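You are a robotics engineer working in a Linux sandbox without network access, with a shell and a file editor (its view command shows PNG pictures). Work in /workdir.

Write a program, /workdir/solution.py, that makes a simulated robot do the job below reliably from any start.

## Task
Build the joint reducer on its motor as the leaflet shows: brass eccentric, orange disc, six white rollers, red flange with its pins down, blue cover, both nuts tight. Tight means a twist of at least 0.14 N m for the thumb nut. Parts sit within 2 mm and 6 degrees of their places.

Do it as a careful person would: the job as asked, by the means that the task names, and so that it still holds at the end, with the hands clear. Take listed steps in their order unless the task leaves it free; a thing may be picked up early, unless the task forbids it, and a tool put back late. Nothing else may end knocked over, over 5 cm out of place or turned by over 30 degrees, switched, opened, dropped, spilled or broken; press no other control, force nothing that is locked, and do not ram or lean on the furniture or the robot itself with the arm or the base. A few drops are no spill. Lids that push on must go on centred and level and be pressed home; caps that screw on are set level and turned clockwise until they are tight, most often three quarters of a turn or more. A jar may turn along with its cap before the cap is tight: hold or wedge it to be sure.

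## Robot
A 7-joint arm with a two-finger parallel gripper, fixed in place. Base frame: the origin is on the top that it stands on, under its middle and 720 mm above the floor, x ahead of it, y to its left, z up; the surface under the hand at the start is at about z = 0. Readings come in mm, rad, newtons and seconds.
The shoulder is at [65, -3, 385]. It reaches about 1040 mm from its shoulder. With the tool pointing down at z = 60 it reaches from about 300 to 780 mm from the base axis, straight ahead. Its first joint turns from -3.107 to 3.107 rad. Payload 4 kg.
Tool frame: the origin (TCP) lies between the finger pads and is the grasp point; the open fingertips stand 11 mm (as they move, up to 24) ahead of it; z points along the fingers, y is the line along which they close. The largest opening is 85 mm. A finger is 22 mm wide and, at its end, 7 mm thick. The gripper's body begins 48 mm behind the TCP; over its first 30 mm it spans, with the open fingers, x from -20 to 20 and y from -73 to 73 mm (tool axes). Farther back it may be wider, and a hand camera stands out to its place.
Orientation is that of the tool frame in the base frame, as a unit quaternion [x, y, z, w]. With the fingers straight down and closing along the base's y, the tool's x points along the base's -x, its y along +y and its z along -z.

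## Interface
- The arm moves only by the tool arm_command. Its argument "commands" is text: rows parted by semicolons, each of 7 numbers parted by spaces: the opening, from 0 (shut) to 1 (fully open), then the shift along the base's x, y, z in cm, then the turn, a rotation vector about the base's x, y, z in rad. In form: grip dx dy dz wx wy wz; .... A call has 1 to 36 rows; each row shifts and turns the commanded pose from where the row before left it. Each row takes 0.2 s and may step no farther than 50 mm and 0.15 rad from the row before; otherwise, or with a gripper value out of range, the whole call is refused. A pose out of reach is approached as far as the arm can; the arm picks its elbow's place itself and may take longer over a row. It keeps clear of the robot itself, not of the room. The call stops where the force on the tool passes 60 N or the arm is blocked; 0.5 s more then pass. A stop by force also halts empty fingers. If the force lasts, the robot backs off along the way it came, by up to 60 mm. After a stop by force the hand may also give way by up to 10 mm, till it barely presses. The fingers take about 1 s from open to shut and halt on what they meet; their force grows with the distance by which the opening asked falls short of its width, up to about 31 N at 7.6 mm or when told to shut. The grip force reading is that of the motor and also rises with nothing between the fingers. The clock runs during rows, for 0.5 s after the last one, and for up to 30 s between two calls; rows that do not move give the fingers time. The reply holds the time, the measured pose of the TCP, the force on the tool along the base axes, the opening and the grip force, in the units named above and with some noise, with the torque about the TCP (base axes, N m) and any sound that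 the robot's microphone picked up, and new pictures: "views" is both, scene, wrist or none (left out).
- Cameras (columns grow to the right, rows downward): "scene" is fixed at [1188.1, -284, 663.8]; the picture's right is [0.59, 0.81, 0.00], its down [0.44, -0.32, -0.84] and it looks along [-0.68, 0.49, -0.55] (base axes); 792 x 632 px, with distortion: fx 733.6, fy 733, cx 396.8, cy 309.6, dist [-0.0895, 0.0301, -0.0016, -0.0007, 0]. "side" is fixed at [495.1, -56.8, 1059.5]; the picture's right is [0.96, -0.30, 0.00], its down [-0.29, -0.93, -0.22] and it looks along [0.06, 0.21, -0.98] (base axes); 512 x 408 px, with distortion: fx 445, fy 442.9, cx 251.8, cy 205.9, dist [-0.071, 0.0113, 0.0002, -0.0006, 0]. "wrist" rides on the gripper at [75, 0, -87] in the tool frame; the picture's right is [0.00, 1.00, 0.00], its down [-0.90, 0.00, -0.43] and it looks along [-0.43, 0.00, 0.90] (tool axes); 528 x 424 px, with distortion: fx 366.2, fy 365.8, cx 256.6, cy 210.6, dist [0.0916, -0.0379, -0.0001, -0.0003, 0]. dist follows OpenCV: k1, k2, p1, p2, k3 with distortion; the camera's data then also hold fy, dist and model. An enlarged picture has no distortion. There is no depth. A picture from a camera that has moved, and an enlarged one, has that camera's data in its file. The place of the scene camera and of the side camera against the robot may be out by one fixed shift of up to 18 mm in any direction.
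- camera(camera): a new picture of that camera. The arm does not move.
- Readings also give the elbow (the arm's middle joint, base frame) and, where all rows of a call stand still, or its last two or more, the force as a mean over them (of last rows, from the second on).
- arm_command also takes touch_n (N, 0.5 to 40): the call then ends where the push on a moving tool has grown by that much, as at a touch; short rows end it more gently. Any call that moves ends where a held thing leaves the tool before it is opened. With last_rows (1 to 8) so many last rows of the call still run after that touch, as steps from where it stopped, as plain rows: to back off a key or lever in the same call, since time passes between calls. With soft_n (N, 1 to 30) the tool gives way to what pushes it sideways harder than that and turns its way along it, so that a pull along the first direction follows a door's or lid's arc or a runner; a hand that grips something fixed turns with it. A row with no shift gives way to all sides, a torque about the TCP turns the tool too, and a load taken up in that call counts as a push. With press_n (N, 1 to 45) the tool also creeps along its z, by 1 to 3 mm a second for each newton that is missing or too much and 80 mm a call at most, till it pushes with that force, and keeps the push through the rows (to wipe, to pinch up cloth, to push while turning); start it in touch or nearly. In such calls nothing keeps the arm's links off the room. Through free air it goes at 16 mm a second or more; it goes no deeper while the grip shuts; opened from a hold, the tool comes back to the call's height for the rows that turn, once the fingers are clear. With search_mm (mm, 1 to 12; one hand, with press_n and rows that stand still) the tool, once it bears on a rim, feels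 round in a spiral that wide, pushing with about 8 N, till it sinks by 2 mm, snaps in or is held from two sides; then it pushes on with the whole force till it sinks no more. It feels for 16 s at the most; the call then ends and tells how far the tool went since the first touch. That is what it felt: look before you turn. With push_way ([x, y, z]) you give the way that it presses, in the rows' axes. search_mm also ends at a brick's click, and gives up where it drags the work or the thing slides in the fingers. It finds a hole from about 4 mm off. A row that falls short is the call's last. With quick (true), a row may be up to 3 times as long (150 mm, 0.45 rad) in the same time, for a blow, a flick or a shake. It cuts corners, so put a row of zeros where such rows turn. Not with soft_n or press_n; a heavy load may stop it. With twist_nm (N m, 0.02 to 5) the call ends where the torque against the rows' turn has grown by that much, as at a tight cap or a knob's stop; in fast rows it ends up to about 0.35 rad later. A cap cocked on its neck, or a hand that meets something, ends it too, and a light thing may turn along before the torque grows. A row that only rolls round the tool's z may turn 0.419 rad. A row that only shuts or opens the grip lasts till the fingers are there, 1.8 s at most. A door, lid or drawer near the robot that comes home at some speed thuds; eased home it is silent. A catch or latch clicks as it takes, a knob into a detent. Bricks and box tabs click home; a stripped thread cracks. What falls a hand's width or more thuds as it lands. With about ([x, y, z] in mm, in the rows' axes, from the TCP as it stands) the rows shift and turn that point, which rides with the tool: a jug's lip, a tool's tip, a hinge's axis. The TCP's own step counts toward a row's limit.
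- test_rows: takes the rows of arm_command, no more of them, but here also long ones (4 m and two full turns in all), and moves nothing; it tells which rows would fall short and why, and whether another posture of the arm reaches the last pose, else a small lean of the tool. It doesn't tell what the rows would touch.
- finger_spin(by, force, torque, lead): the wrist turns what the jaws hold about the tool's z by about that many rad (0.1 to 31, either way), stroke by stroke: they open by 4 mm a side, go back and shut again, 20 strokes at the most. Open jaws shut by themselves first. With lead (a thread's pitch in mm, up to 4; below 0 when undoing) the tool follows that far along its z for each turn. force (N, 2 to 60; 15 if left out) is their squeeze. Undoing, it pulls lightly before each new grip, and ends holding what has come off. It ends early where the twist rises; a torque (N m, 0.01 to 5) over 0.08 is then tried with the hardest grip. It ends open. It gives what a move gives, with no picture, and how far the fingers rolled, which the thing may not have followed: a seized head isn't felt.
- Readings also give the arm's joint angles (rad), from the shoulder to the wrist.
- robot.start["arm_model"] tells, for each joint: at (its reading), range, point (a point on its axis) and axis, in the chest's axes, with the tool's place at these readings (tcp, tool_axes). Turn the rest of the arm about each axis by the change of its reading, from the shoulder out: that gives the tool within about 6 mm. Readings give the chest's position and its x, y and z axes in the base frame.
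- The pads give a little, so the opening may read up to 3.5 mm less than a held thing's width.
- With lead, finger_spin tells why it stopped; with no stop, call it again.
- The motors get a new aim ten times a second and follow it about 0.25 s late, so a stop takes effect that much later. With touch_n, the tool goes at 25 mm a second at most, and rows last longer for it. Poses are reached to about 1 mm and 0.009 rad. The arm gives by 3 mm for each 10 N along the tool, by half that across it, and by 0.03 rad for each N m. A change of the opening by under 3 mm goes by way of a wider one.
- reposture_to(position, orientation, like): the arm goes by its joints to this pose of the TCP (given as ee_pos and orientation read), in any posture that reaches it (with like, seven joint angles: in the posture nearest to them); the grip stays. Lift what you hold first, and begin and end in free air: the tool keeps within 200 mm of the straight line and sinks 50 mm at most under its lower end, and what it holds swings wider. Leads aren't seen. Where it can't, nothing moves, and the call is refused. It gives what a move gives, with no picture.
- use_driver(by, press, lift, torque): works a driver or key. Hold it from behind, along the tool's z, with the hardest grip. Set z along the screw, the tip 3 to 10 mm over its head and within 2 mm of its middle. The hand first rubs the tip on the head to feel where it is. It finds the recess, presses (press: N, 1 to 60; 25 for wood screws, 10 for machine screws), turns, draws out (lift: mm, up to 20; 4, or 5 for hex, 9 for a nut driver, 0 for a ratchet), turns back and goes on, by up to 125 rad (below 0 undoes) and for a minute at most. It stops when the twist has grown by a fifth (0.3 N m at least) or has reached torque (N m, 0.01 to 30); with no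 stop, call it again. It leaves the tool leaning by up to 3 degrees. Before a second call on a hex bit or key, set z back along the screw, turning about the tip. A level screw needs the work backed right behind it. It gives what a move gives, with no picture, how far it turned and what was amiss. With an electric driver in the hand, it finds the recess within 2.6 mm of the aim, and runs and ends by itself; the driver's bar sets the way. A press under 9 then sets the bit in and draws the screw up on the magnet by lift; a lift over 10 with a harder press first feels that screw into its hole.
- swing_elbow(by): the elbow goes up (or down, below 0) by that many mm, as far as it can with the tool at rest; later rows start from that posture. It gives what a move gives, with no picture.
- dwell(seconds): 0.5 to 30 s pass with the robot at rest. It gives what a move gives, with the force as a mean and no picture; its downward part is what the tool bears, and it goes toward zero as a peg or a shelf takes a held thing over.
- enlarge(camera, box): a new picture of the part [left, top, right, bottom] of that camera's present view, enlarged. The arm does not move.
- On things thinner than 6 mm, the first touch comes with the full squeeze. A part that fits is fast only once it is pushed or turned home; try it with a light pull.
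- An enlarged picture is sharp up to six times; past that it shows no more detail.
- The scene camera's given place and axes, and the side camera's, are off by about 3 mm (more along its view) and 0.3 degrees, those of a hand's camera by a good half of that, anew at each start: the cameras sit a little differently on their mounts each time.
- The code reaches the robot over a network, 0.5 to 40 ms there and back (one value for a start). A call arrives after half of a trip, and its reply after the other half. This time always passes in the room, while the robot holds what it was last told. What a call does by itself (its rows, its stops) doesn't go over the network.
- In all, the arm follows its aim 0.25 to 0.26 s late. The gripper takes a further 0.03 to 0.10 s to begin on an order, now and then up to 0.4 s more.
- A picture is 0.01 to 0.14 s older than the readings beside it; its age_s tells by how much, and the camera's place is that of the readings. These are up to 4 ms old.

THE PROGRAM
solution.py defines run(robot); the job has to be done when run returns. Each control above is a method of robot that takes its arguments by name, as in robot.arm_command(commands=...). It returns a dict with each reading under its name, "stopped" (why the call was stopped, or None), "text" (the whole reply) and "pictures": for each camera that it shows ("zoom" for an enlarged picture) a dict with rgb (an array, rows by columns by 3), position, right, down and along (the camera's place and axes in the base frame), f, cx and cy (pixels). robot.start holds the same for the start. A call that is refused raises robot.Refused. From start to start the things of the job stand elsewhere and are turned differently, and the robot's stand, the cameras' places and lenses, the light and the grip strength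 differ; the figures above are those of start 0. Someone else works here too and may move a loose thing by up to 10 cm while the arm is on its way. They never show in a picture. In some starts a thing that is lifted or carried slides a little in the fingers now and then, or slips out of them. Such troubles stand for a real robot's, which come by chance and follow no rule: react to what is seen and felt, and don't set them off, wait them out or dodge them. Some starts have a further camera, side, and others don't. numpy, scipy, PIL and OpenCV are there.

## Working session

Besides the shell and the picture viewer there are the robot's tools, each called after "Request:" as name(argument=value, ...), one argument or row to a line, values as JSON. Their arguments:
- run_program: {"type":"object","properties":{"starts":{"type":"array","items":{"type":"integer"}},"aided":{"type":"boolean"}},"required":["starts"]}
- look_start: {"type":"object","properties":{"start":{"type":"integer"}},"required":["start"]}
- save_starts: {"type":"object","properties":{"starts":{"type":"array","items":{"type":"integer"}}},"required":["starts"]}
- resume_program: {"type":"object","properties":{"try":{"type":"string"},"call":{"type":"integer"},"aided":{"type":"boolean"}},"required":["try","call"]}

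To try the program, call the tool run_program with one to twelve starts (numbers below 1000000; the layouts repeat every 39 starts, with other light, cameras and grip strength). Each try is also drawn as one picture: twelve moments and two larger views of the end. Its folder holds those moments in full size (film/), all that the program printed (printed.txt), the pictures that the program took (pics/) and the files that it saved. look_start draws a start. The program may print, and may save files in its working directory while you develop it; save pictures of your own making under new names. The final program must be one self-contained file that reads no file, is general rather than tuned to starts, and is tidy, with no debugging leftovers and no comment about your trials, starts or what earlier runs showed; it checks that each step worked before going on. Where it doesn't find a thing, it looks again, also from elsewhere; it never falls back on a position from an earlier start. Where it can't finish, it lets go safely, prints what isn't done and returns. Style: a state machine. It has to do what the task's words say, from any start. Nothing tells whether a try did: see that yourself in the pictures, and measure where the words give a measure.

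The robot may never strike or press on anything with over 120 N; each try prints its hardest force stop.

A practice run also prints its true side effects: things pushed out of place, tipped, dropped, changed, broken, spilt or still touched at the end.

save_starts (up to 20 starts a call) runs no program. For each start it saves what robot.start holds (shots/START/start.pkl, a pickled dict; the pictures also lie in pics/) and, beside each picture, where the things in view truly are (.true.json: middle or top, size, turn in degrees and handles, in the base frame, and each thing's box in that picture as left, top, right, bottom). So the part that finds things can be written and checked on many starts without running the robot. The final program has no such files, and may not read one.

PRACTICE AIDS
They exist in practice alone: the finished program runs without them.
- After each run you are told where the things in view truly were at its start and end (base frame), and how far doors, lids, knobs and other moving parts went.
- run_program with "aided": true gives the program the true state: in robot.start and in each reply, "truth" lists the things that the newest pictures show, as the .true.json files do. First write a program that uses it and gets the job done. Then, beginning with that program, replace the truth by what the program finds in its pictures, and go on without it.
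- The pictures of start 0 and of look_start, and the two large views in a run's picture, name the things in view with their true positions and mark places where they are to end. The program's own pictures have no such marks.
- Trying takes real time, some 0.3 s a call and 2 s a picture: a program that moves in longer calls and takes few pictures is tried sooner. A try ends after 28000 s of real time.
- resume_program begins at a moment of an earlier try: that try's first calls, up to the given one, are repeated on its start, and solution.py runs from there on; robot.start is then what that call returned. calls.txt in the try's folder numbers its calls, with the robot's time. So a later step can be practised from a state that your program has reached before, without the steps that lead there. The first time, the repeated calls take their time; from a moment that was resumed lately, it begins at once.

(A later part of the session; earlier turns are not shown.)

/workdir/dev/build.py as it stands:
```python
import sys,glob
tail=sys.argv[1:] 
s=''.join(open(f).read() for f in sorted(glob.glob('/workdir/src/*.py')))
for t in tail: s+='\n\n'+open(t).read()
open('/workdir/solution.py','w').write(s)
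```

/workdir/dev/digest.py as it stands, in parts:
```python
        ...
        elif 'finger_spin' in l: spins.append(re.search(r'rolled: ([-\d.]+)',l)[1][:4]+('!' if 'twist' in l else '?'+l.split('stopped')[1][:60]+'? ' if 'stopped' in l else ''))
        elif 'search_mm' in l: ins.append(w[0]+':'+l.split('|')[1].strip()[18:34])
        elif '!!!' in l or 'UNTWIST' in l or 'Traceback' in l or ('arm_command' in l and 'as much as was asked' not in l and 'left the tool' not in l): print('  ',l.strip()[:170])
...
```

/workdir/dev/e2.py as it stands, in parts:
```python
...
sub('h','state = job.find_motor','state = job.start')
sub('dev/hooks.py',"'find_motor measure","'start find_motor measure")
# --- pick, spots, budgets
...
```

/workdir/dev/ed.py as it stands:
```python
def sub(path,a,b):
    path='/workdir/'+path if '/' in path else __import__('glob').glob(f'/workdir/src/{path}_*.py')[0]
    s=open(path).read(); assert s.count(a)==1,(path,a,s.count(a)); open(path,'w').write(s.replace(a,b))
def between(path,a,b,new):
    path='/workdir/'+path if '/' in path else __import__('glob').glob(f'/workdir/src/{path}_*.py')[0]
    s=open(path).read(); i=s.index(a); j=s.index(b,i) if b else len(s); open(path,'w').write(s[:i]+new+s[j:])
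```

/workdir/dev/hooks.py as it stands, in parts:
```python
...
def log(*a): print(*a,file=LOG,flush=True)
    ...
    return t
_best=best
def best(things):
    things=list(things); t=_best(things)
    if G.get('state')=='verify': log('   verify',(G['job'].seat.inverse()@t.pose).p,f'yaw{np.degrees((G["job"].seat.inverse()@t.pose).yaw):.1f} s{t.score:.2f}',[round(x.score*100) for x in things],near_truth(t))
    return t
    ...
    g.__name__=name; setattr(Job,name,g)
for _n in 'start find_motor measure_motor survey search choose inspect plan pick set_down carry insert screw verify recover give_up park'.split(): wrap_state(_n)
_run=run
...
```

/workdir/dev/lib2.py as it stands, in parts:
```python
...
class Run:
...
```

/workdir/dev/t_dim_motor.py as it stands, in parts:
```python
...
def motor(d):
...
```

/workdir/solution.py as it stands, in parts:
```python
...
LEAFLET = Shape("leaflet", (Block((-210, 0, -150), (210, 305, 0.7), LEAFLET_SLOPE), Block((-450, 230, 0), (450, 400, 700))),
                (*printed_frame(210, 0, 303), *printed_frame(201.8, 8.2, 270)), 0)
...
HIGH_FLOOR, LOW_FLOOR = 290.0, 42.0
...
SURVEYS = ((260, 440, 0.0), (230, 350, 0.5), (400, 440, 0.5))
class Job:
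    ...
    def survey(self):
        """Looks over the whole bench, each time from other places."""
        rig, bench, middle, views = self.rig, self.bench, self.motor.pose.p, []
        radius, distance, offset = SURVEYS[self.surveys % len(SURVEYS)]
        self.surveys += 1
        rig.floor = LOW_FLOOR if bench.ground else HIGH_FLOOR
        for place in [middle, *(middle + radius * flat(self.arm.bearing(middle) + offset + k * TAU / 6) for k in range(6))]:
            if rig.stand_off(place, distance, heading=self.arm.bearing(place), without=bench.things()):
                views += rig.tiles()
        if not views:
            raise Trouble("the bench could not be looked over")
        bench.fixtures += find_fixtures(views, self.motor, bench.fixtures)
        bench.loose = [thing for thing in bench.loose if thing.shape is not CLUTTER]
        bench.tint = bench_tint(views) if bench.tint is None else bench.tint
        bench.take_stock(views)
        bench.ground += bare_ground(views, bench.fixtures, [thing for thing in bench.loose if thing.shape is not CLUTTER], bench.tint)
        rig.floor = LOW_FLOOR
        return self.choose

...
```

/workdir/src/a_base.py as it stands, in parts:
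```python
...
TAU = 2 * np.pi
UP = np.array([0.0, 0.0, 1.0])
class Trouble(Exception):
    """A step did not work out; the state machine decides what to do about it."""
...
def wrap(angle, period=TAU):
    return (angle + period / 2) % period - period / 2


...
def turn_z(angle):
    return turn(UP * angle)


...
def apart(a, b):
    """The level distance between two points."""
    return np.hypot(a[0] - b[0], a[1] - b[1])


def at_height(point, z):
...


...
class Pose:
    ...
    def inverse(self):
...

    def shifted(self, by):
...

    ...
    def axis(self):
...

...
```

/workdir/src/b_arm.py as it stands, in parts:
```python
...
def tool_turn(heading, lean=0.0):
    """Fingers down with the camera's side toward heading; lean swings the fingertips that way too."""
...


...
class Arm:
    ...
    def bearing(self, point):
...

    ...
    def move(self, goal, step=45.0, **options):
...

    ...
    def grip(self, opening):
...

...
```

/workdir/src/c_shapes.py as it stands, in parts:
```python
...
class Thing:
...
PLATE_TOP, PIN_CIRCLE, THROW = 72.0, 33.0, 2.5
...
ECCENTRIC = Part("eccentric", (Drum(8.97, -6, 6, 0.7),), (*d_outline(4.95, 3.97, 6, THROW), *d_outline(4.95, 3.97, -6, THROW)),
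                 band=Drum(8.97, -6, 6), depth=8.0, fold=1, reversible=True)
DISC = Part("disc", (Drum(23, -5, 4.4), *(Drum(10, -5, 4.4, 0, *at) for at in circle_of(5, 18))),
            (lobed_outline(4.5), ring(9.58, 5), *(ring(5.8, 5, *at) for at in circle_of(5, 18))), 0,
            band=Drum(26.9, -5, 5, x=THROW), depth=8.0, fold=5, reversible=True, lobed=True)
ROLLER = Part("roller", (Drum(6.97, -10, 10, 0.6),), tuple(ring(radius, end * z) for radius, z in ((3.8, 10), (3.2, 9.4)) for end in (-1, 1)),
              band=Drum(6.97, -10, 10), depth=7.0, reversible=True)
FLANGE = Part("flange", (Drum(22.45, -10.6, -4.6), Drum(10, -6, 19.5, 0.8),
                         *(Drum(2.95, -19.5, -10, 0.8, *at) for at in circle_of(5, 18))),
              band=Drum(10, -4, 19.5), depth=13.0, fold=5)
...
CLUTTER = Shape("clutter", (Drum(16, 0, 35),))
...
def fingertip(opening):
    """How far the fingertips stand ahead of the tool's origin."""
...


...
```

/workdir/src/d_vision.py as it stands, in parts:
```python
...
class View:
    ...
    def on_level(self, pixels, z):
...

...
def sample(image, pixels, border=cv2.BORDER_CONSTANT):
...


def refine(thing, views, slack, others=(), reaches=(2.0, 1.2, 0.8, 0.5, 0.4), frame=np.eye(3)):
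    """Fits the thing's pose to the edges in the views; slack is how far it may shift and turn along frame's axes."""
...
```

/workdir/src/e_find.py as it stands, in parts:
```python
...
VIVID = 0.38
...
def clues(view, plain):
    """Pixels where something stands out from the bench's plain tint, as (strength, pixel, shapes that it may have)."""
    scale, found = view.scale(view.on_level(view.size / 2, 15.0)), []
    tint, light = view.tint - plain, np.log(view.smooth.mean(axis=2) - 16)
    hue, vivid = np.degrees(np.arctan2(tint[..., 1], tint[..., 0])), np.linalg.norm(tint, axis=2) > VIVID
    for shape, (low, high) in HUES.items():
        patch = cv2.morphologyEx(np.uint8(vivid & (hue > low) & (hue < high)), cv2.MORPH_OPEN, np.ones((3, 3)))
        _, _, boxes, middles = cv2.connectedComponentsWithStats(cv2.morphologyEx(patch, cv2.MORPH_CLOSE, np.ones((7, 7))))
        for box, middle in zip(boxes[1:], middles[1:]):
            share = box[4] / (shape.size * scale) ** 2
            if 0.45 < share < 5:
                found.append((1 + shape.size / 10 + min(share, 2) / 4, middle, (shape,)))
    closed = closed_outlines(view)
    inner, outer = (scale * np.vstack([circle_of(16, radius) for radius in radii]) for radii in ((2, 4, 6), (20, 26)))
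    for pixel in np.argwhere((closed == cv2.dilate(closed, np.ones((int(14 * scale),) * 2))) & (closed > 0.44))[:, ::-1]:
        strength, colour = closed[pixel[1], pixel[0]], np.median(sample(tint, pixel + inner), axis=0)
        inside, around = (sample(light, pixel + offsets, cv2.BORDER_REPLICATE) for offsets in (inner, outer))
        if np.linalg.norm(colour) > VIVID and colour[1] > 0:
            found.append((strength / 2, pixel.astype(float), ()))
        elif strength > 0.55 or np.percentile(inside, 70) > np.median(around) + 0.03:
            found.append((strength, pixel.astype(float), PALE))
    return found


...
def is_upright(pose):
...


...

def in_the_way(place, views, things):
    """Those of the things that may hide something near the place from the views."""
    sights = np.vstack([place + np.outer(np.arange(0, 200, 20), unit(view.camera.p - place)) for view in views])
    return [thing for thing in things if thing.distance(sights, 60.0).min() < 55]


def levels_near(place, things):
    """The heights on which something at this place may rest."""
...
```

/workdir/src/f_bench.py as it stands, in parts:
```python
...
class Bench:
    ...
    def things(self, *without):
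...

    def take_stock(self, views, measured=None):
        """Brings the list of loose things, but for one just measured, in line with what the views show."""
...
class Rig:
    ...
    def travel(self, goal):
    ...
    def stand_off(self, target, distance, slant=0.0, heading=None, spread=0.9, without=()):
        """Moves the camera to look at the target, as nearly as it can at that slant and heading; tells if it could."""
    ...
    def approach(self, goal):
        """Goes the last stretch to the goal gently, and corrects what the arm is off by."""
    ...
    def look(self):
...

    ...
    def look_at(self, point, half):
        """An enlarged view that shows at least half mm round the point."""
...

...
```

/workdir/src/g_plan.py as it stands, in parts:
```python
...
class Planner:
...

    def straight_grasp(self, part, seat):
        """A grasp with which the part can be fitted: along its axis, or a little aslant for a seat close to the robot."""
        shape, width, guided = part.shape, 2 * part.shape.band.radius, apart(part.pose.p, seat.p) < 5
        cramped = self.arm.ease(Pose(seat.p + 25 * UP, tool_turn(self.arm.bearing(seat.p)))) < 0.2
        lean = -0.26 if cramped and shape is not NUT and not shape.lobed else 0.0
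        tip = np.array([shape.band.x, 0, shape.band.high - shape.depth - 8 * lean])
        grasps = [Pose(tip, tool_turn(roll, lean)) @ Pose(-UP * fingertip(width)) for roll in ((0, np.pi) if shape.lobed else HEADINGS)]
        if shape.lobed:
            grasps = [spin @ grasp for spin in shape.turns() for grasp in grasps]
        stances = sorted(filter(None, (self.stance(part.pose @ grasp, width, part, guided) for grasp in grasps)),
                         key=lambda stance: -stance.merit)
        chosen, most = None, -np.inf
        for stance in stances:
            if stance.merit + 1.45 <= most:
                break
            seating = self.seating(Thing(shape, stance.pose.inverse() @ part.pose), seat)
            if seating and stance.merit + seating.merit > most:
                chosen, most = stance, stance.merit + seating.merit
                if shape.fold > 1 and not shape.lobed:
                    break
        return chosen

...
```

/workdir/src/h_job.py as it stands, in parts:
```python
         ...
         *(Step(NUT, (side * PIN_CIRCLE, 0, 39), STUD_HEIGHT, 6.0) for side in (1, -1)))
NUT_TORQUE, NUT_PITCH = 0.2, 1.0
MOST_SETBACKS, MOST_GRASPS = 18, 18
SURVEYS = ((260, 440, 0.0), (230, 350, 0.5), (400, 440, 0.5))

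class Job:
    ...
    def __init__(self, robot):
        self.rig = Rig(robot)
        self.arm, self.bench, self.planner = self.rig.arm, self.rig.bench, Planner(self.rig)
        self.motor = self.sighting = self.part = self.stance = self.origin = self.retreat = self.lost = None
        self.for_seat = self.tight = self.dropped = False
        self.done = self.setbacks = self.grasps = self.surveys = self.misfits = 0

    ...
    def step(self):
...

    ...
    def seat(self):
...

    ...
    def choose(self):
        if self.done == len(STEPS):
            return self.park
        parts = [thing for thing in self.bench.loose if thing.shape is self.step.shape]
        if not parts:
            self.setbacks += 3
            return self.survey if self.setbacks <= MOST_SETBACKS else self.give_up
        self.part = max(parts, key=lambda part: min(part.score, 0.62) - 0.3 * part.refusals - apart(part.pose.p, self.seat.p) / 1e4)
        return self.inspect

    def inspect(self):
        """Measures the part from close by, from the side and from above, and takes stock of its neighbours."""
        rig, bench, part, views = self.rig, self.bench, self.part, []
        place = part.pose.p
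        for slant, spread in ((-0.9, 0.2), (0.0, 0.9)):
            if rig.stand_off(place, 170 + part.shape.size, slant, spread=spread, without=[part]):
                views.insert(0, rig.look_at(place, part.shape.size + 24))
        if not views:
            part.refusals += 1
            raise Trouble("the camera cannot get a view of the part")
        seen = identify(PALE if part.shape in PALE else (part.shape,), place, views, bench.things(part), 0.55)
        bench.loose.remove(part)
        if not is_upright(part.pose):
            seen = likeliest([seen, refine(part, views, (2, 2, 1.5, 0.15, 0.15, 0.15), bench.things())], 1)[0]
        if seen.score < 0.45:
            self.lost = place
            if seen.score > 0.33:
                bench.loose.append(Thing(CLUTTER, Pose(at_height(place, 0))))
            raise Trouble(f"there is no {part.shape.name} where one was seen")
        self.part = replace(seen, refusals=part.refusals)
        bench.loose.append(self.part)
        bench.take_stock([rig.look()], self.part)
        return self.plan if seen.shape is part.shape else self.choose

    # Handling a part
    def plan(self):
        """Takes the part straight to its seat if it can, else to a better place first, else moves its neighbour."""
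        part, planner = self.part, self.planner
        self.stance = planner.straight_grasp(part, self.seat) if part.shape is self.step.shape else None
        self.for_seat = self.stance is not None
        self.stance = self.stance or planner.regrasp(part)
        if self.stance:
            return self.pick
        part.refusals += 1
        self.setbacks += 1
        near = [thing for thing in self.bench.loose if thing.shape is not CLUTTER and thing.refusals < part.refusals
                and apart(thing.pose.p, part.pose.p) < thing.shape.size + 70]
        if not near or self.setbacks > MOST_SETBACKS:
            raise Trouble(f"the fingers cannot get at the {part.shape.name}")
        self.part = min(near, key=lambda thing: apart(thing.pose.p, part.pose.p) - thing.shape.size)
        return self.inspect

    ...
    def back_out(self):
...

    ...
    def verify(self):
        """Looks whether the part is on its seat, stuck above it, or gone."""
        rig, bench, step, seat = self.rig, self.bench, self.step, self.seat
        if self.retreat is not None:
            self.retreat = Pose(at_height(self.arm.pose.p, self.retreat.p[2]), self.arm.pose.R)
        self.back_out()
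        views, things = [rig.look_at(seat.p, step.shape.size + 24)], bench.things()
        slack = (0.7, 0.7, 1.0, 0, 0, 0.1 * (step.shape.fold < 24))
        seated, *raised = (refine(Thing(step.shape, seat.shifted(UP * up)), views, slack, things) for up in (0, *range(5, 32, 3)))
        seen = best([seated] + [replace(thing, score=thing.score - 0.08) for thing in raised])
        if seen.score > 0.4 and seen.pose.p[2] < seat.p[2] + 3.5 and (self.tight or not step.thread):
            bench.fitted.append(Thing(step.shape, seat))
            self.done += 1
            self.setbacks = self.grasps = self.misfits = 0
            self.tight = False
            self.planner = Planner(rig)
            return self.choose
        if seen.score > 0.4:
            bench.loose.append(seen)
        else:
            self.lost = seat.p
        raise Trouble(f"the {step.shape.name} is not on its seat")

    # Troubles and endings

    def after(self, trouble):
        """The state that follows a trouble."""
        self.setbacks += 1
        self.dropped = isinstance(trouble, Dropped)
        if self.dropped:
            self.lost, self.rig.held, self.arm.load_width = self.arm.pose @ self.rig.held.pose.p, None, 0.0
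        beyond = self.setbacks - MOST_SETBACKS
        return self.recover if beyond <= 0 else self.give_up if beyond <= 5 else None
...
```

View /workdir/my/a.png

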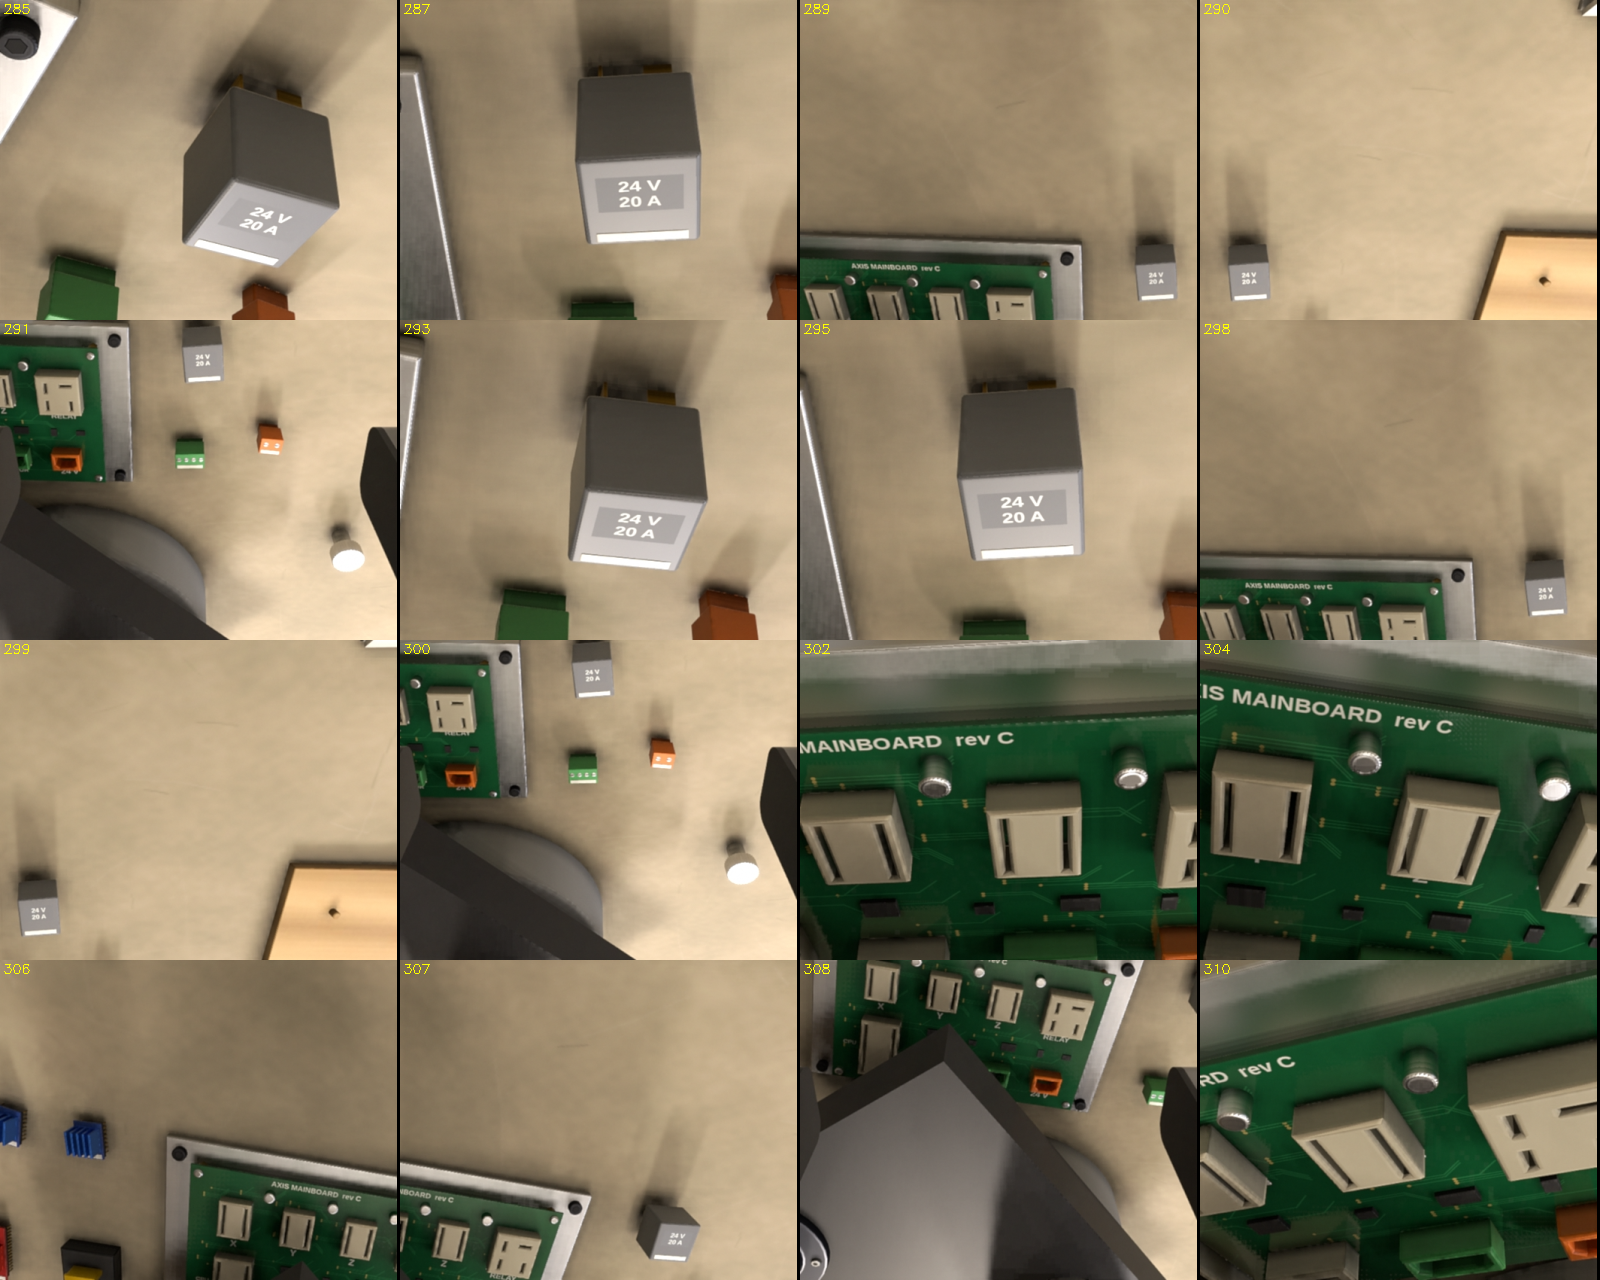

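```bash
cd /workdir/dev; export OMP_NUM_THREADS=1 OPENBLAS_NUM_THREADS=1; python3 - <<'E'
from ed import *
# clues: things on a green circuit board are clutter
sub('e','''        strength, colour = closed[pixel[1], pixel[0]], np.median(sample(tint, pixel + inner), axis=0)
        inside, around = (sample(light, pixel + offsets, cv2.BORDER_REPLICATE) for offsets in (inner, outer))
        if np.linalg.norm(colour) > VIVID and colour[1] > 0:
''','''        strength, colour = closed[pixel[1], pixel[0]], np.median(sample(tint, pixel + inner), axis=0)
        inside, around = (sample(light, pixel + offsets, cv2.BORDER_REPLICATE) for offsets in (inner, outer))
        on_green = np.mean(sample(tint, pixel + outer) @ (-1.0, 0.8) > 0.8) > 0.25
        if on_green or (np.linalg.norm(colour) > VIVID and colour[1] > 0):
''')
sub('e','''def in_the_way(''','''def shaft_turn(motor, eccentric, view, others):
    """How far the fitted eccentric stands turned from its seat, as seen from above."""
    about = [motor.pose @ Pose(np.zeros(3), turn_z(angle)) @ motor.pose.inverse() for angle in np.arange(-0.6, 0.61, 0.12)]
    seen = best(refine(Thing(ECCENTRIC, turned @ eccentric.pose), [view], (0.7, 0.7, 0.5, 0, 0, 0.1), others, (1.2, 0.8, 0.5, 0.4, 0.3))
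                for turned in about)
    return wrap(seen.pose.yaw - eccentric.pose.yaw) if seen.score > 0.4 else None


def settled(part, things):
    """The part at the height at which it rests, if it stands upright and is measured near that."""
    foot = (part.pose @ part.shape.surface)[:, 2].min()
    sink = min((foot - level for level in levels_near(part.pose.p, things)), key=abs)
    return replace(part, pose=part.pose.shifted(-sink * UP)) if is_upright(part.pose) and abs(sink) < 1.6 else part


def in_the_way(''')
sub('h','''        self.part = max(parts, key=lambda part: min(part.score, 0.62) - 0.3 * part.refusals - apart(part.pose.p, self.seat.p) / 1e4)
''','''        self.part = max(parts, key=lambda part: min(part.score, 0.62) + 0.25 * is_upright(part.pose) - 0.3 * part.refusals
                        - apart(part.pose.p, self.seat.p) / 1e4)
''')
sub('h','''            self.lost = place
            if seen.score > 0.33:
                bench.loose.append(Thing(CLUTTER, Pose(at_height(place, 0))))
            raise Trouble(f"there is no {part.shape.name} where one was seen")
        self.part = replace(seen, refusals=part.refusals)
        bench.loose.append(self.part)
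        bench.take_stock([rig.look()], self.part)
        return self.plan if seen.shape is part.shape else self.choose
''','''            self.lost = place if is_upright(part.pose) else None
            if seen.score > 0.33 or self.lost is None:
                bench.loose.append(Thing(CLUTTER, Pose(at_height(place, 0))))
            raise Trouble(f"there is no {part.shape.name} where one was seen")
        self.part = replace(settled(seen, bench.fixtures), refusals=part.refusals)
        bench.loose.append(self.part)
        bench.take_stock([rig.look()], self.part)
        self.ready = seen.shape is self.step.shape
        if seen.shape is not part.shape:
            return self.choose
        return self.read_pins if self.ready and seen.shape is FLANGE and seen.pose.axis[2] > 0.95 else self.plan

    def read_pins(self):
        """Looks under the flange's plate to see how its pins are turned; if they do not show, it must go elsewhere first."""
        rig, part = self.rig, self.part
        foot = part.pose @ (0, 0, -13)
        for side in (None, 1.5, -1.5):
            if rig.stand_off(foot, 190, -1.1, side and self.arm.bearing(foot) + side, 0.2, [part]):
                yaw = pins_turn(part, rig.look_at(foot, 26), self.bench.things(part))
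                if yaw is not None:
                    part.pose = part.pose.turned(UP * (yaw - part.pose.yaw))
                    return self.plan
        self.ready = self.grasps >= 3
        return self.plan
''')
sub('h','''planner.straight_grasp(part, self.seat) if part.shape is self.step.shape else None''','''planner.straight_grasp(part, self.seat) if self.ready else None''')
sub('h','''self.for_seat = self.tight = self.dropped = False''','''self.ready = self.for_seat = self.tight = self.dropped = False''')
sub('h','''            self.planner = Planner(rig)
            return self.choose
''','''            self.planner = Planner(rig)
            return self.align if step.shape is DISC or (step.shape is ROLLER and self.step.shape is FLANGE) else self.choose
''')
sub('h','''    # Troubles and endings
''','''    def align(self):
        """Turns the shaft back by its end, if the parts fitted round the eccentric have pushed it round."""
        rig, arm, eccentric = self.rig, self.arm, self.bench.fitted[0]
        stance = self.planner.shaft_grasp(self.motor)
        for _ in range(4 if stance else 0):
            rig.travel(stance.hover)
            angle = shaft_turn(self.motor, eccentric, rig.look_at(eccentric.pose.p, 24), self.bench.things(eccentric))
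            if angle is None or abs(angle) < SHAFT_LEEWAY:
                break
            arm.grip(stance.opening)
            self.retreat = stance.hover
            rig.approach(stance.pose)
            arm.grip(0)
            arm.move(arm.aim.turned(-angle * UP))
            arm.grip(stance.opening)
            self.back_out()
        return self.choose

    # Troubles and endings
''')
sub('h','''NUT_TORQUE, NUT_PITCH = 0.2, 1.0
''','''NUT_TORQUE, NUT_PITCH = 0.2, 1.0
SHAFT_LEEWAY = np.radians(3.0)
''')
sub('g','''    def straight_grasp(''','''    def shaft_grasp(self, motor):
        """The best stance that takes the end of the shaft by its round sides, just over the eccentric."""
        tips = (motor.pose @ Pose(UP * (PLATE_TOP + 13.8), tool_turn(heading)) for heading in (0, np.pi))
        stances = [self.stance(tip @ Pose(-UP * fingertip(8)), 11, Thing(ECCENTRIC, tip), True) for tip in tips]
        return max(filter(None, stances), key=lambda stance: stance.merit, default=None)

    def straight_grasp(''')
sub('dev/hooks.py','choose inspect plan','choose inspect read_pins align plan')
sub('dev/hooks.py','''_best=best
''','''_pins=pins_turn
def pins_turn(f,v,o):
    y=_pins(f,v,o); T=[t for t in G['robot'].truth if t['name']=='output flange']
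    log('   pins',v.n,y and round(np.degrees(y)),'err',y and T and round(np.degrees(wrap(y-np.radians(T[0]['yaw']+36),TAU/5)),1)); return y
_shaft=shaft_turn
def shaft_turn(m,e,v,o):
    y=_shaft(m,e,v,o); T=[t for t in G['robot'].truth if t['name']=='brass eccentric']
    log('   shaft',v.n,y and round(np.degrees(y),1),'true',T and round(np.degrees(wrap(np.radians(T[0]['yaw']+180)-m.pose.yaw)),1)); return y
_best=best
''')
sub('dev/digest.py',"elif 'search_mm' in l","elif w[0] in('pins','shaft'): ins.append(' '.join([w[0][0]]+w[2:]).replace(' true ','/').replace(' err ','/').replace(' ',''))\n        elif 'search_mm' in l")
E
cat > t_x.py <<'E'
from lib2 import *
for run in ('018_start221','018_start197','018_start220','018_start205'):
    R=Run(run)
    for a in R.states:
        if a['state']=='choose' and a['done'] in (2,8):
            job=R.job(a['n'],'choose'); s=job.planner.shaft_grasp(job.motor); print(run,a['done'],s and (s.pose.p-job.motor.pose.p,s.hover.p-s.pose.p,s.opening,round(s.merit,2)))
R=Run('018_start219')
for n in (289,291,306,307,308):
    v=R[n]; print(n,[(round(s,2),v.on_level(p,15)[:2].round().tolist(),[x.name[:3] for x in sh]) for s,p,sh in clues(v,R.tint) if sh])
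for run in ('018_start221','018_start197'):
    R=Run(run)
    for a,b in zip(R.states,R.states[1:]):
        if a['state']=='inspect' and b['state']=='plan':
            job=R.job(b['n'],'plan'); print(job.part.shape.name,job.part.pose.p[2].round(1),settled(job.part,job.bench.fixtures).pose.p[2].round(1),end='; ')
E
python3 t_x.py
```

```text
018_start221 2 (array([  0.  ,   0.  , 109.77]), array([ 0.,  0., 24.]), 20.0, np.float64(1.16))
018_start221 8 (array([  0.  ,   0.  , 109.77]), array([ 0.,  0., 24.]), 20.0, np.float64(1.16))
018_start197 2 (array([  0.  ,   0.  , 109.77]), array([ 0.,  0., 24.]), 20.0, np.float64(1.16))
018_start197 8 (array([  0.  ,   0.  , 109.77]), array([ 0.,  0., 24.]), 20.0, np.float64(1.16))
018_start220 2 (array([  0.  ,   0.  , 109.77]), array([ 0.,  0., 24.]), 20.0, np.float64(1.16))
018_start220 8 (array([  0.  ,   0.  , 109.77]), array([ 0.,  0., 24.]), 20.0, np.float64(1.16))
018_start205 2 (array([  0.  ,   0.  , 109.77]), array([ 0.,  0., 24.]), 20.0, np.float64(1.16))
018_start205 8 (array([  0.  ,   0.  , 109.77]), array([ 0.,  0., 24.]), 20.0, np.float64(1.16))
289 [(np.float64(0.59), [258.0, 128.0], ['rol', 'nut']), (np.float64(0.54), [245.0, 108.0], ['rol', 'nut'])]
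291 [(np.float64(0.67), [207.0, -106.0], ['rol', 'nut'])]
306 [(np.float64(2.4), [-28.0, 267.0], ['ecc']), (np.float64(0.6), [46.0, 326.0], ['rol', 'nut']), (np.float64(0.45), [85.0, 293.0], ['rol', 'nut'])]
307 [(np.float64(0.47), [214.0, 163.0], ['rol', 'nut']), (np.float64(0.55), [251.0, 103.0], ['rol', 'nut']), (np.float64(0.47), [164.0, 151.0], ['rol', 'nut'])]
308 []
eccentric 12.9 12.9; eccentric 6.1 6.0; disc 22.1 22.0; roller 9.8 10.0; roller 9.7 10.0; roller 10.1 10.0; roller 9.9 10.0; roller 10.2 10.0; roller 10.1 10.0; roller 10.0 10.0; flange 19.9 19.5; cover 8.3 9.0; cover 9.6 9.0; nut 13.2 13.0; nut 13.2 13.0; eccentric 6.1 6.0; disc 22.5 22.0; roller 18.1 18.0; roller 9.8 10.0; roller 10.6 10.0; roller 10.4 10.0; roller 9.7 10.0; roller 9.4 10.0; roller 10.3 10.0; roller 9.9 10.0; flange 19.9 19.5; flange 20.0 19.5; cover 9.9 9.0; cover 9.2 9.0; nut 12.8 13.0; nut 12.9 13.0; 
```

```bash
cd /workdir/dev; python3 - <<'E'
from ed import *
sub('h','''        rig.floor = LOW_FLOOR if bench.ground else HIGH_FLOOR
        for place''','''        wall_known = any(thing.shape is LEAFLET for thing in bench.fixtures)
        radius, rig.floor = (radius, LOW_FLOOR) if wall_known else (min(radius, SURVEYS[0][0]), HIGH_FLOOR)
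        for place''')
E
cd ..; python3 dev/build.py dev/hooks.py; python3 -c "import ast;ast.parse(open('solution.py').read())"
```

```text
(no output)
```

Request:
run_program(
  starts=[259,241,258,254,240,252,250,244],
  aided=true,
)

```text
start 259: the program ran to its end; ended at 1244 s after 604 calls; force stops 0; side effects: none; picture: runs/020_start259/film.png
truly, at the start (base frame, mm): brass eccentric middle [417.0, 147.0, 9.0], turned 4.0 degrees; lobed disc middle [741.0, 339.0, 22.0], turned 21.0 degrees; ring roller middle [596.0, 391.0, 10.0], turned 67.0 degrees; ring roller middle [281.0, 131.0, 10.0], turned 65.0 degrees; ring roller middle [656.0, 349.0, 10.0], turned -160.0 degrees; ring roller middle [410.0, 259.0, 19.0], turned -172.0 degrees; ring roller middle [427.0, 105.0, 10.0], turned 113.0 degrees; ring roller middle [283.0, 343.0, 10.0], turned -75.0 degrees; output flange middle [768.0, 95.0, 20.0], turned -96.0 degrees; reducer cover middle [928.0, 406.0, 9.0], turned 124.0 degrees; thumb nut middle [626.0, 244.0, 21.0], turned -180.0 degrees; thumb nut middle [545.0, 151.0, 13.0], turned 27.0 degrees; plug-in relay middle [195.0, 310.0, 17.0], turned 6.0 degrees; power connector middle [245.0, 240.0, 11.0], turned -5.0 degrees; motor connector middle [190.0, 225.0, 11.0], turned 3.0 degrees; mainboard leaflet middle [45.0, 579.0, 133.0], turned 0.0 degrees
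truly, at the end (base frame, mm): brass eccentric middle [577.0, 255.0, 78.0], turned 5.0 degrees; lobed disc middle [576.0, 257.0, 77.0], turned -72.0 degrees; ring roller middle [592.0, 226.0, 82.0], turned -7.0 degrees; ring roller middle [558.0, 283.0, 82.0], turned 51.0 degrees; ring roller middle [558.0, 226.0, 82.0], turned -176.0 degrees; ring roller middle [542.0, 255.0, 82.0], turned 69.0 degrees; ring roller middle [608.0, 255.0, 82.0], turned 10.0 degrees; ring roller middle [592.0, 284.0, 82.0], turned 75.0 degrees; output flange middle [575.0, 255.0, 95.0], turned 145.0 degrees; reducer cover middle [575.0, 255.0, 101.0], turned -180.0 degrees; thumb nut middle [608.0, 255.0, 111.0], turned 123.0 degrees; thumb nut middle [542.0, 255.0, 111.0], turned -30.0 degrees; disc holder middle [746.0, 308.0, 11.0], turned 6.0 degrees; peg holder middle [421.0, 234.0, 8.0], turned 4.0 degrees; reducer leaflet middle [586.0, 564.0, 133.0], turned -3.0 degrees
The reducer is built.
calls 604 cpu 155 7:inspect:ler where one was seen

start 241: the program ran to its end; ended at 1252 s after 576 calls; force stops 0; side effects: none; picture: runs/020_start241/film.png
truly, at the start (base frame, mm): brass eccentric middle [532.0, 146.0, 6.0], turned 42.0 degrees; lobed disc middle [644.0, 165.0, 22.0], turned 11.0 degrees; ring roller middle [400.0, 221.0, 10.0], turned 112.0 degrees; ring roller middle [429.0, 427.0, 7.0], turned 3.0 degrees; ring roller middle [245.0, 313.0, 10.0], turned 79.0 degrees; ring roller middle [566.0, 390.0, 10.0], turned 22.0 degrees; ring roller middle [330.0, 159.0, 10.0], turned 158.0 degrees; ring roller middle [517.0, 407.0, 10.0], turned -42.0 degrees; output flange middle [753.0, 113.0, 20.0], turned 156.0 degrees; reducer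 cover middle [798.0, 325.0, 9.0], turned 110.0 degrees; thumb nut middle [458.0, 199.0, 13.0], turned 14.0 degrees; thumb nut middle [491.0, 365.0, 13.0], turned 159.0 degrees; peg holder middle [390.0, 339.0, 8.0], turned -7.0 degrees; plug-in relay middle [145.0, 310.0, 17.0], turned 6.0 degrees; power connector middle [195.0, 240.0, 11.0], turned -5.0 degrees; reducer leaflet middle [489.0, 549.0, 133.0], turned -4.0 degrees
truly, at the end (base frame, mm): brass eccentric middle [528.0, 255.0, 78.0], turned 4.0 degrees; lobed disc middle [526.0, 256.0, 77.0], turned 0.0 degrees; ring roller middle [492.0, 255.0, 82.0], turned 8.0 degrees; ring roller middle [509.0, 284.0, 82.0], turned -12.0 degrees; ring roller middle [542.0, 284.0, 82.0], turned 170.0 degrees; ring roller middle [508.0, 226.0, 82.0], turned 157.0 degrees; ring roller middle [558.0, 255.0, 82.0], turned 158.0 degrees; ring roller middle [541.0, 226.0, 82.0], turned 109.0 degrees; output flange middle [525.0, 255.0, 95.0], turned 1.0 degrees; reducer cover middle [525.0, 255.0, 101.0], turned 1.0 degrees; thumb nut middle [492.0, 255.0, 111.0], turned -49.0 degrees; thumb nut middle [558.0, 255.0, 111.0], turned -168.0 degrees; disc holder middle [644.0, 133.0, 11.0], turned -4.0 degrees; peg holder middle [390.0, 339.0, 8.0], turned -7.0 degrees; reducer leaflet middle [489.0, 549.0, 133.0], turned -4.0 degrees
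The reducer is built.
calls 576 cpu 173

start 258: the program ran to its end; ended at 1098 s after 499 calls; force stops 0; side effects: none; picture: runs/020_start258/film.png
truly, at the start (base frame, mm): brass eccentric middle [512.0, -272.0, 6.0], turned -99.0 degrees; lobed disc middle [642.0, -281.0, 22.0], turned -47.0 degrees; ring roller middle [395.0, -279.0, 10.0], turned 101.0 degrees; ring roller middle [406.0, -48.0, 19.0], turned 93.0 degrees; ring roller middle [570.0, -91.0, 10.0], turned 0.0 degrees; ring roller middle [298.0, -212.0, 10.0], turned -88.0 degrees; ring roller middle [548.0, -378.0, 10.0], turned 11.0 degrees; ring roller middle [612.0, -118.0, 10.0], turned -52.0 degrees; output flange middle [655.0, -162.0, 20.0], turned 11.0 degrees; reducer cover middle [752.0, -365.0, 9.0], turned -45.0 degrees; thumb nut middle [551.0, -30.0, 13.0], turned -167.0 degrees; thumb nut middle [213.0, -94.0, 13.0], turned 92.0 degrees; disc holder middle [615.0, -297.0, 11.0], turned -62.0 degrees; peg holder middle [371.0, -67.0, 8.0], turned -45.0 degrees; reducer leaflet middle [687.0, 32.0, 133.0], turned -43.0 degrees
truly, at the end (base frame, mm): brass eccentric middle [483.0, -193.0, 78.0], turned -46.0 degrees; lobed disc middle [483.0, -191.0, 77.0], turned -117.0 degrees; ring roller middle [457.0, -168.0, 82.0], turned 177.0 degrees; ring roller middle [513.0, -183.0, 82.0], turned -73.0 degrees; ring roller middle [472.0, -223.0, 82.0], turned -104.0 degrees; ring roller middle [449.0, -199.0, 82.0], turned 93.0 degrees; ring roller middle [489.0, -159.0, 82.0], turned -35.0 degrees; ring roller middle [504.0, -214.0, 82.0], turned -100.0 degrees; output flange middle [481.0, -191.0, 95.0], turned 173.0 degrees; reducer cover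 middle [481.0, -191.0, 101.0], turned 135.0 degrees; thumb nut middle [457.0, -168.0, 111.0], turned 45.0 degrees; thumb nut middle [504.0, -214.0, 111.0], turned 7.0 degrees; disc holder middle [615.0, -297.0, 11.0], turned -62.0 degrees; peg holder middle [372.0, -67.0, 8.0], turned -45.0 degrees; reducer leaflet middle [687.0, 32.0, 133.0], turned -43.0 degrees
The reducer is built.
calls 499 cpu 134 5:pick:the roller has moved 5:inspect:ler where one was seen

start 254: the program ran to its end; ended at 1133 s after 568 calls; force stops 0; side effects: none; picture: runs/020_start254/film.png
truly, at the start (base frame, mm): brass eccentric middle [640.0, -184.0, 6.0], turned -117.0 degrees; lobed disc middle [493.0, -164.0, 22.0], turned -6.0 degrees; ring roller middle [392.0, 41.0, 10.0], turned -139.0 degrees; ring roller middle [435.0, 123.0, 10.0], turned 150.0 degrees; ring roller middle [205.0, 140.0, 10.0], turned -30.0 degrees; ring roller middle [315.0, -173.0, 10.0], turned 37.0 degrees; ring roller middle [241.0, -152.0, 10.0], turned 11.0 degrees; ring roller middle [555.0, 19.0, 10.0], turned 37.0 degrees; output flange middle [472.0, 37.0, 20.0], turned -176.0 degrees; reducer cover middle [697.0, -246.0, 9.0], turned 131.0 degrees; thumb nut middle [353.0, 234.0, 13.0], turned -125.0 degrees; thumb nut middle [146.0, 132.0, 13.0], turned -100.0 degrees; disc holder middle [483.0, -194.0, 11.0], turned -21.0 degrees
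truly, at the end (base frame, mm): brass eccentric middle [412.0, -51.0, 78.0], turned -39.0 degrees; lobed disc middle [411.0, -50.0, 77.0], turned -45.0 degrees; ring roller middle [387.0, -26.0, 82.0], turned -78.0 degrees; ring roller middle [442.0, -41.0, 82.0], turned -163.0 degrees; ring roller middle [419.0, -18.0, 82.0], turned 136.0 degrees; ring roller middle [378.0, -58.0, 82.0], turned 81.0 degrees; ring roller middle [402.0, -82.0, 82.0], turned -34.0 degrees; ring roller middle [433.0, -73.0, 82.0], turned -98.0 degrees; output flange middle [411.0, -50.0, 95.0], turned 97.0 degrees; reducer cover middle [410.0, -50.0, 101.0], turned 75.0 degrees; thumb nut middle [387.0, -26.0, 111.0], turned -150.0 degrees; thumb nut middle [433.0, -73.0, 111.0], turned -126.0 degrees; disc holder middle [483.0, -194.0, 11.0], turned -21.0 degrees; reducer leaflet middle [591.0, 221.0, 133.0], turned -45.0 degrees; peg holder middle [301.0, 74.0, 8.0], turned -45.0 degrees
The reducer is built.
calls 568 cpu 131

start 240: the program ran to its end; ended at 1182 s after 530 calls; force stops 0; side effects: none; picture: runs/020_start240/film.png
truly, at the start (base frame, mm): brass eccentric middle [891.0, 191.0, 6.0], turned -19.0 degrees; lobed disc middle [710.0, 249.0, 22.0], turned 18.0 degrees; ring roller middle [382.0, 282.0, 19.0], turned 5.0 degrees; ring roller middle [596.0, 73.0, 10.0], turned 80.0 degrees; ring roller middle [566.0, 119.0, 10.0], turned -54.0 degrees; ring roller middle [310.0, 132.0, 10.0], turned -43.0 degrees; ring roller middle [527.0, 101.0, 10.0], turned -86.0 degrees; ring roller middle [462.0, 51.0, 10.0], turned -66.0 degrees; output flange middle [704.0, 84.0, 20.0], turned 178.0 degrees; reducer cover middle [850.0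, 287.0, 9.0], turned 125.0 degrees; thumb nut middle [521.0, 56.0, 13.0], turned -52.0 degrees; thumb nut middle [453.0, 337.0, 13.0], turned -32.0 degrees; peg holder middle [407.0, 219.0, 8.0], turned 1.0 degrees; reducer leaflet middle [535.0, 450.0, 133.0], turned -2.0 degrees; power connector middle [245.0, 190.0, 11.0], turned -5.0 degrees; plug-in relay middle [195.0, 260.0, 17.0], turned 6.0 degrees
truly, at the end (base frame, mm): brass eccentric middle [578.0, 205.0, 78.0], turned 1.0 degrees; lobed disc middle [576.0, 205.0, 77.0], turned 0.0 degrees; ring roller middle [591.0, 233.0, 82.0], turned -102.0 degrees; ring roller middle [591.0, 176.0, 82.0], turned 20.0 degrees; ring roller middle [542.0, 205.0, 82.0], turned 141.0 degrees; ring roller middle [558.0, 234.0, 82.0], turned 48.0 degrees; ring roller middle [558.0, 177.0, 82.0], turned 154.0 degrees; ring roller middle [608.0, 206.0, 82.0], turned -49.0 degrees; output flange middle [575.0, 205.0, 95.0], turned 70.0 degrees; reducer cover middle [575.0, 205.0, 101.0], turned 179.0 degrees; thumb nut middle [542.0, 205.0, 111.0], turned -87.0 degrees; thumb nut middle [608.0, 205.0, 111.0], turned -121.0 degrees; disc holder middle [713.0, 218.0, 11.0], turned 3.0 degrees; reducer leaflet middle [535.0, 450.0, 133.0], turned -2.0 degrees; peg holder middle [407.0, 219.0, 8.0], turned 1.0 degrees
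The reducer is built.
calls 530 cpu 190 11:set_down:ped out of the fingers

start 252: the program ran to its end; ended at 1142 s after 532 calls; force stops 0; side effects: none; picture: runs/020_start252/film.png
truly, at the start (base frame, mm): brass eccentric middle [525.0, 406.0, 6.0], turned 109.0 degrees; lobed disc middle [764.0, 214.0, 22.0], turned 22.0 degrees; ring roller middle [597.0, 102.0, 10.0], turned -174.0 degrees; ring roller middle [463.0, 115.0, 10.0], turned 86.0 degrees; ring roller middle [665.0, 361.0, 10.0], turned 40.0 degrees; ring roller middle [494.0, 77.0, 10.0], turned 0.0 degrees; ring roller middle [420.0, 306.0, 19.0], turned 159.0 degrees; ring roller middle [685.0, 163.0, 10.0], turned 76.0 degrees; output flange middle [944.0, 176.0, 20.0], turned 138.0 degrees; reducer cover middle [904.0, 333.0, 9.0], turned -22.0 degrees; thumb nut middle [544.0, 312.0, 13.0], turned 131.0 degrees; thumb nut middle [716.0, 303.0, 13.0], turned 5.0 degrees; peg holder middle [443.0, 290.0, 8.0], turned 9.0 degrees; power connector middle [295.0, 240.0, 11.0], turned -5.0 degrees; disc holder middle [769.0, 182.0, 11.0], turned 7.0 degrees; motor connector middle [240.0, 225.0, 11.0], turned 3.0 degrees
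truly, at the end (base frame, mm): brass eccentric middle [628.0, 255.0, 78.0], turned 0.0 degrees; lobed disc middle [629.0, 254.0, 77.0], turned 144.0 degrees; ring roller middle [641.0, 226.0, 82.0], turned 125.0 degrees; ring roller middle [658.0, 256.0, 82.0], turned 115.0 degrees; ring roller middle [592.0, 256.0, 82.0], turned -78.0 degrees; ring roller middle [609.0, 284.0, 82.0], turned -1.0 degrees; ring roller middle [642.0, 284.0, 82.0], turned 40.0 degrees; ring roller middle [608.0, 227.0, 82.0], turned -104.0 degrees; output flange middle [625.0, 255.0, 95.0], turned 146.0 degrees; reducer cover middle [624.0, 255.0, 101.0], turned 60.0 degrees; thumb nut middle [592.0, 255.0, 111.0], turned 95.0 degrees; thumb nut middle [658.0, 255.0, 111.0], turned -152.0 degrees; disc holder middle [769.0, 182.0, 11.0], turned 7.0 degrees; peg holder middle [443.0, 290.0, 8.0], turned 9.0 degrees; reducer leaflet middle [688.0, 548.0, 133.0], turned 5.0 degrees
The reducer is built.
calls 532 cpu 123 11:pick:rs did not get the nut 11:inspect:nut where one was seen

start 250: the program ran to its end; ended at 1055 s after 461 calls; force stops 0; side effects: none; picture: runs/020_start250/film.png
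truly, at the start (base frame, mm): brass eccentric middle [300.0, -383.0, 6.0], turned 23.0 degrees; lobed disc middle [256.0, -611.0, 22.0], turned -70.0 degrees; ring roller middle [339.0, -551.0, 10.0], turned -116.0 degrees; ring roller middle [381.0, -531.0, 10.0], turned 144.0 degrees; ring roller middle [339.0, -518.0, 10.0], turned 80.0 degrees; ring roller middle [428.0, -410.0, 10.0], turned -136.0 degrees; ring roller middle [163.0, -195.0, 10.0], turned 116.0 degrees; ring roller middle [129.0, -467.0, 10.0], turned -137.0 degrees; output flange middle [404.0, -660.0, 20.0], turned -129.0 degrees; reducer cover middle [73.0, -645.0, 9.0], turned -1.0 degrees; thumb nut middle [47.0, -386.0, 13.0], turned 159.0 degrees; thumb nut middle [69.0, -451.0, 13.0], turned -72.0 degrees; reducer leaflet middle [565.0, -484.0, 133.0], turned -90.0 degrees; mainboard leaflet middle [579.0, 55.0, 133.0], turned -90.0 degrees; plug-in relay middle [310.0, -95.0, 17.0], turned -84.0 degrees; peg holder middle [265.0, -310.0, 8.0], turned -90.0 degrees
truly, at the end (base frame, mm): brass eccentric middle [255.0, -477.0, 78.0], turned -87.0 degrees; lobed disc middle [257.0, -476.0, 77.0], turned -161.0 degrees; ring roller middle [226.0, -491.0, 82.0], turned 94.0 degrees; ring roller middle [255.0, -508.0, 82.0], turned -50.0 degrees; ring roller middle [255.0, -442.0, 82.0], turned 170.0 degrees; ring roller middle [283.0, -491.0, 82.0], turned 0.0 degrees; ring roller middle [284.0, -458.0, 82.0], turned 70.0 degrees; ring roller middle [226.0, -458.0, 82.0], turned 25.0 degrees; output flange middle [255.0, -475.0, 95.0], turned 56.0 degrees; reducer cover middle [255.0, -475.0, 101.0], turned -90.0 degrees; thumb nut middle [255.0, -508.0, 111.0], turned 19.0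 degrees; thumb nut middle [255.0, -442.0, 111.0], turned 157.0 degrees; disc holder middle [225.0, -615.0, 11.0], turned -85.0 degrees; peg holder middle [265.0, -310.0, 8.0], turned -90.0 degrees; reducer leaflet middle [565.0, -484.0, 133.0], turned -90.0 degrees
The reducer is built.
calls 461 cpu 118

start 244: the program ran to its end; ended at 1019 s after 438 calls; force stops 0; side effects: none; picture: runs/020_start244/film.png
truly, at the start (base frame, mm): brass eccentric middle [712.0, 183.0, 9.0], turned 174.0 degrees; lobed disc middle [713.0, 297.0, 22.0], turned 15.0 degrees; ring roller middle [538.0, 135.0, 10.0], turned 70.0 degrees; ring roller middle [505.0, 92.0, 10.0], turned 72.0 degrees; ring roller middle [517.0, 350.0, 10.0], turned 92.0 degrees; ring roller middle [564.0, 172.0, 10.0], turned 64.0 degrees; ring roller middle [629.0, 270.0, 18.0], turned 112.0 degrees; ring roller middle [682.0, 134.0, 10.0], turned 56.0 degrees; output flange middle [764.0, 72.0, 20.0], turned 128.0 degrees; reducer cover middle [846.0, 393.0, 9.0], turned -48.0 degrees; thumb nut middle [539.0, 406.0, 13.0], turned 77.0 degrees; thumb nut middle [575.0, 361.0, 13.0], turned -9.0 degrees
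truly, at the end (base frame, mm): brass eccentric middle [577.0, 255.0, 78.0], turned -1.0 degrees; lobed disc middle [575.0, 255.0, 77.0], turned 1.0 degrees; ring roller middle [591.0, 226.0, 82.0], turned 11.0 degrees; ring roller middle [559.0, 284.0, 82.0], turned 87.0 degrees; ring roller middle [608.0, 255.0, 82.0], turned 18.0 degrees; ring roller middle [542.0, 255.0, 82.0], turned -101.0 degrees; ring roller middle [558.0, 226.0, 82.0], turned -7.0 degrees; ring roller middle [591.0, 284.0, 82.0], turned 161.0 degrees; output flange middle [576.0, 255.0, 95.0], turned 0.0 degrees; reducer cover middle [575.0, 256.0, 101.0], turned 0.0 degrees; thumb nut middle [608.0, 255.0, 111.0], turned 52.0 degrees; thumb nut middle [542.0, 255.0, 111.0], turned -89.0 degrees; disc holder middle [715.0, 266.0, 11.0], turned 0.0 degrees; peg holder middle [410.0, 265.0, 8.0], turned 0.0 degrees; reducer leaflet middle [523.0, 566.0, 133.0], turned 2.0 degrees
The reducer is built.
calls 438 cpu 128
```

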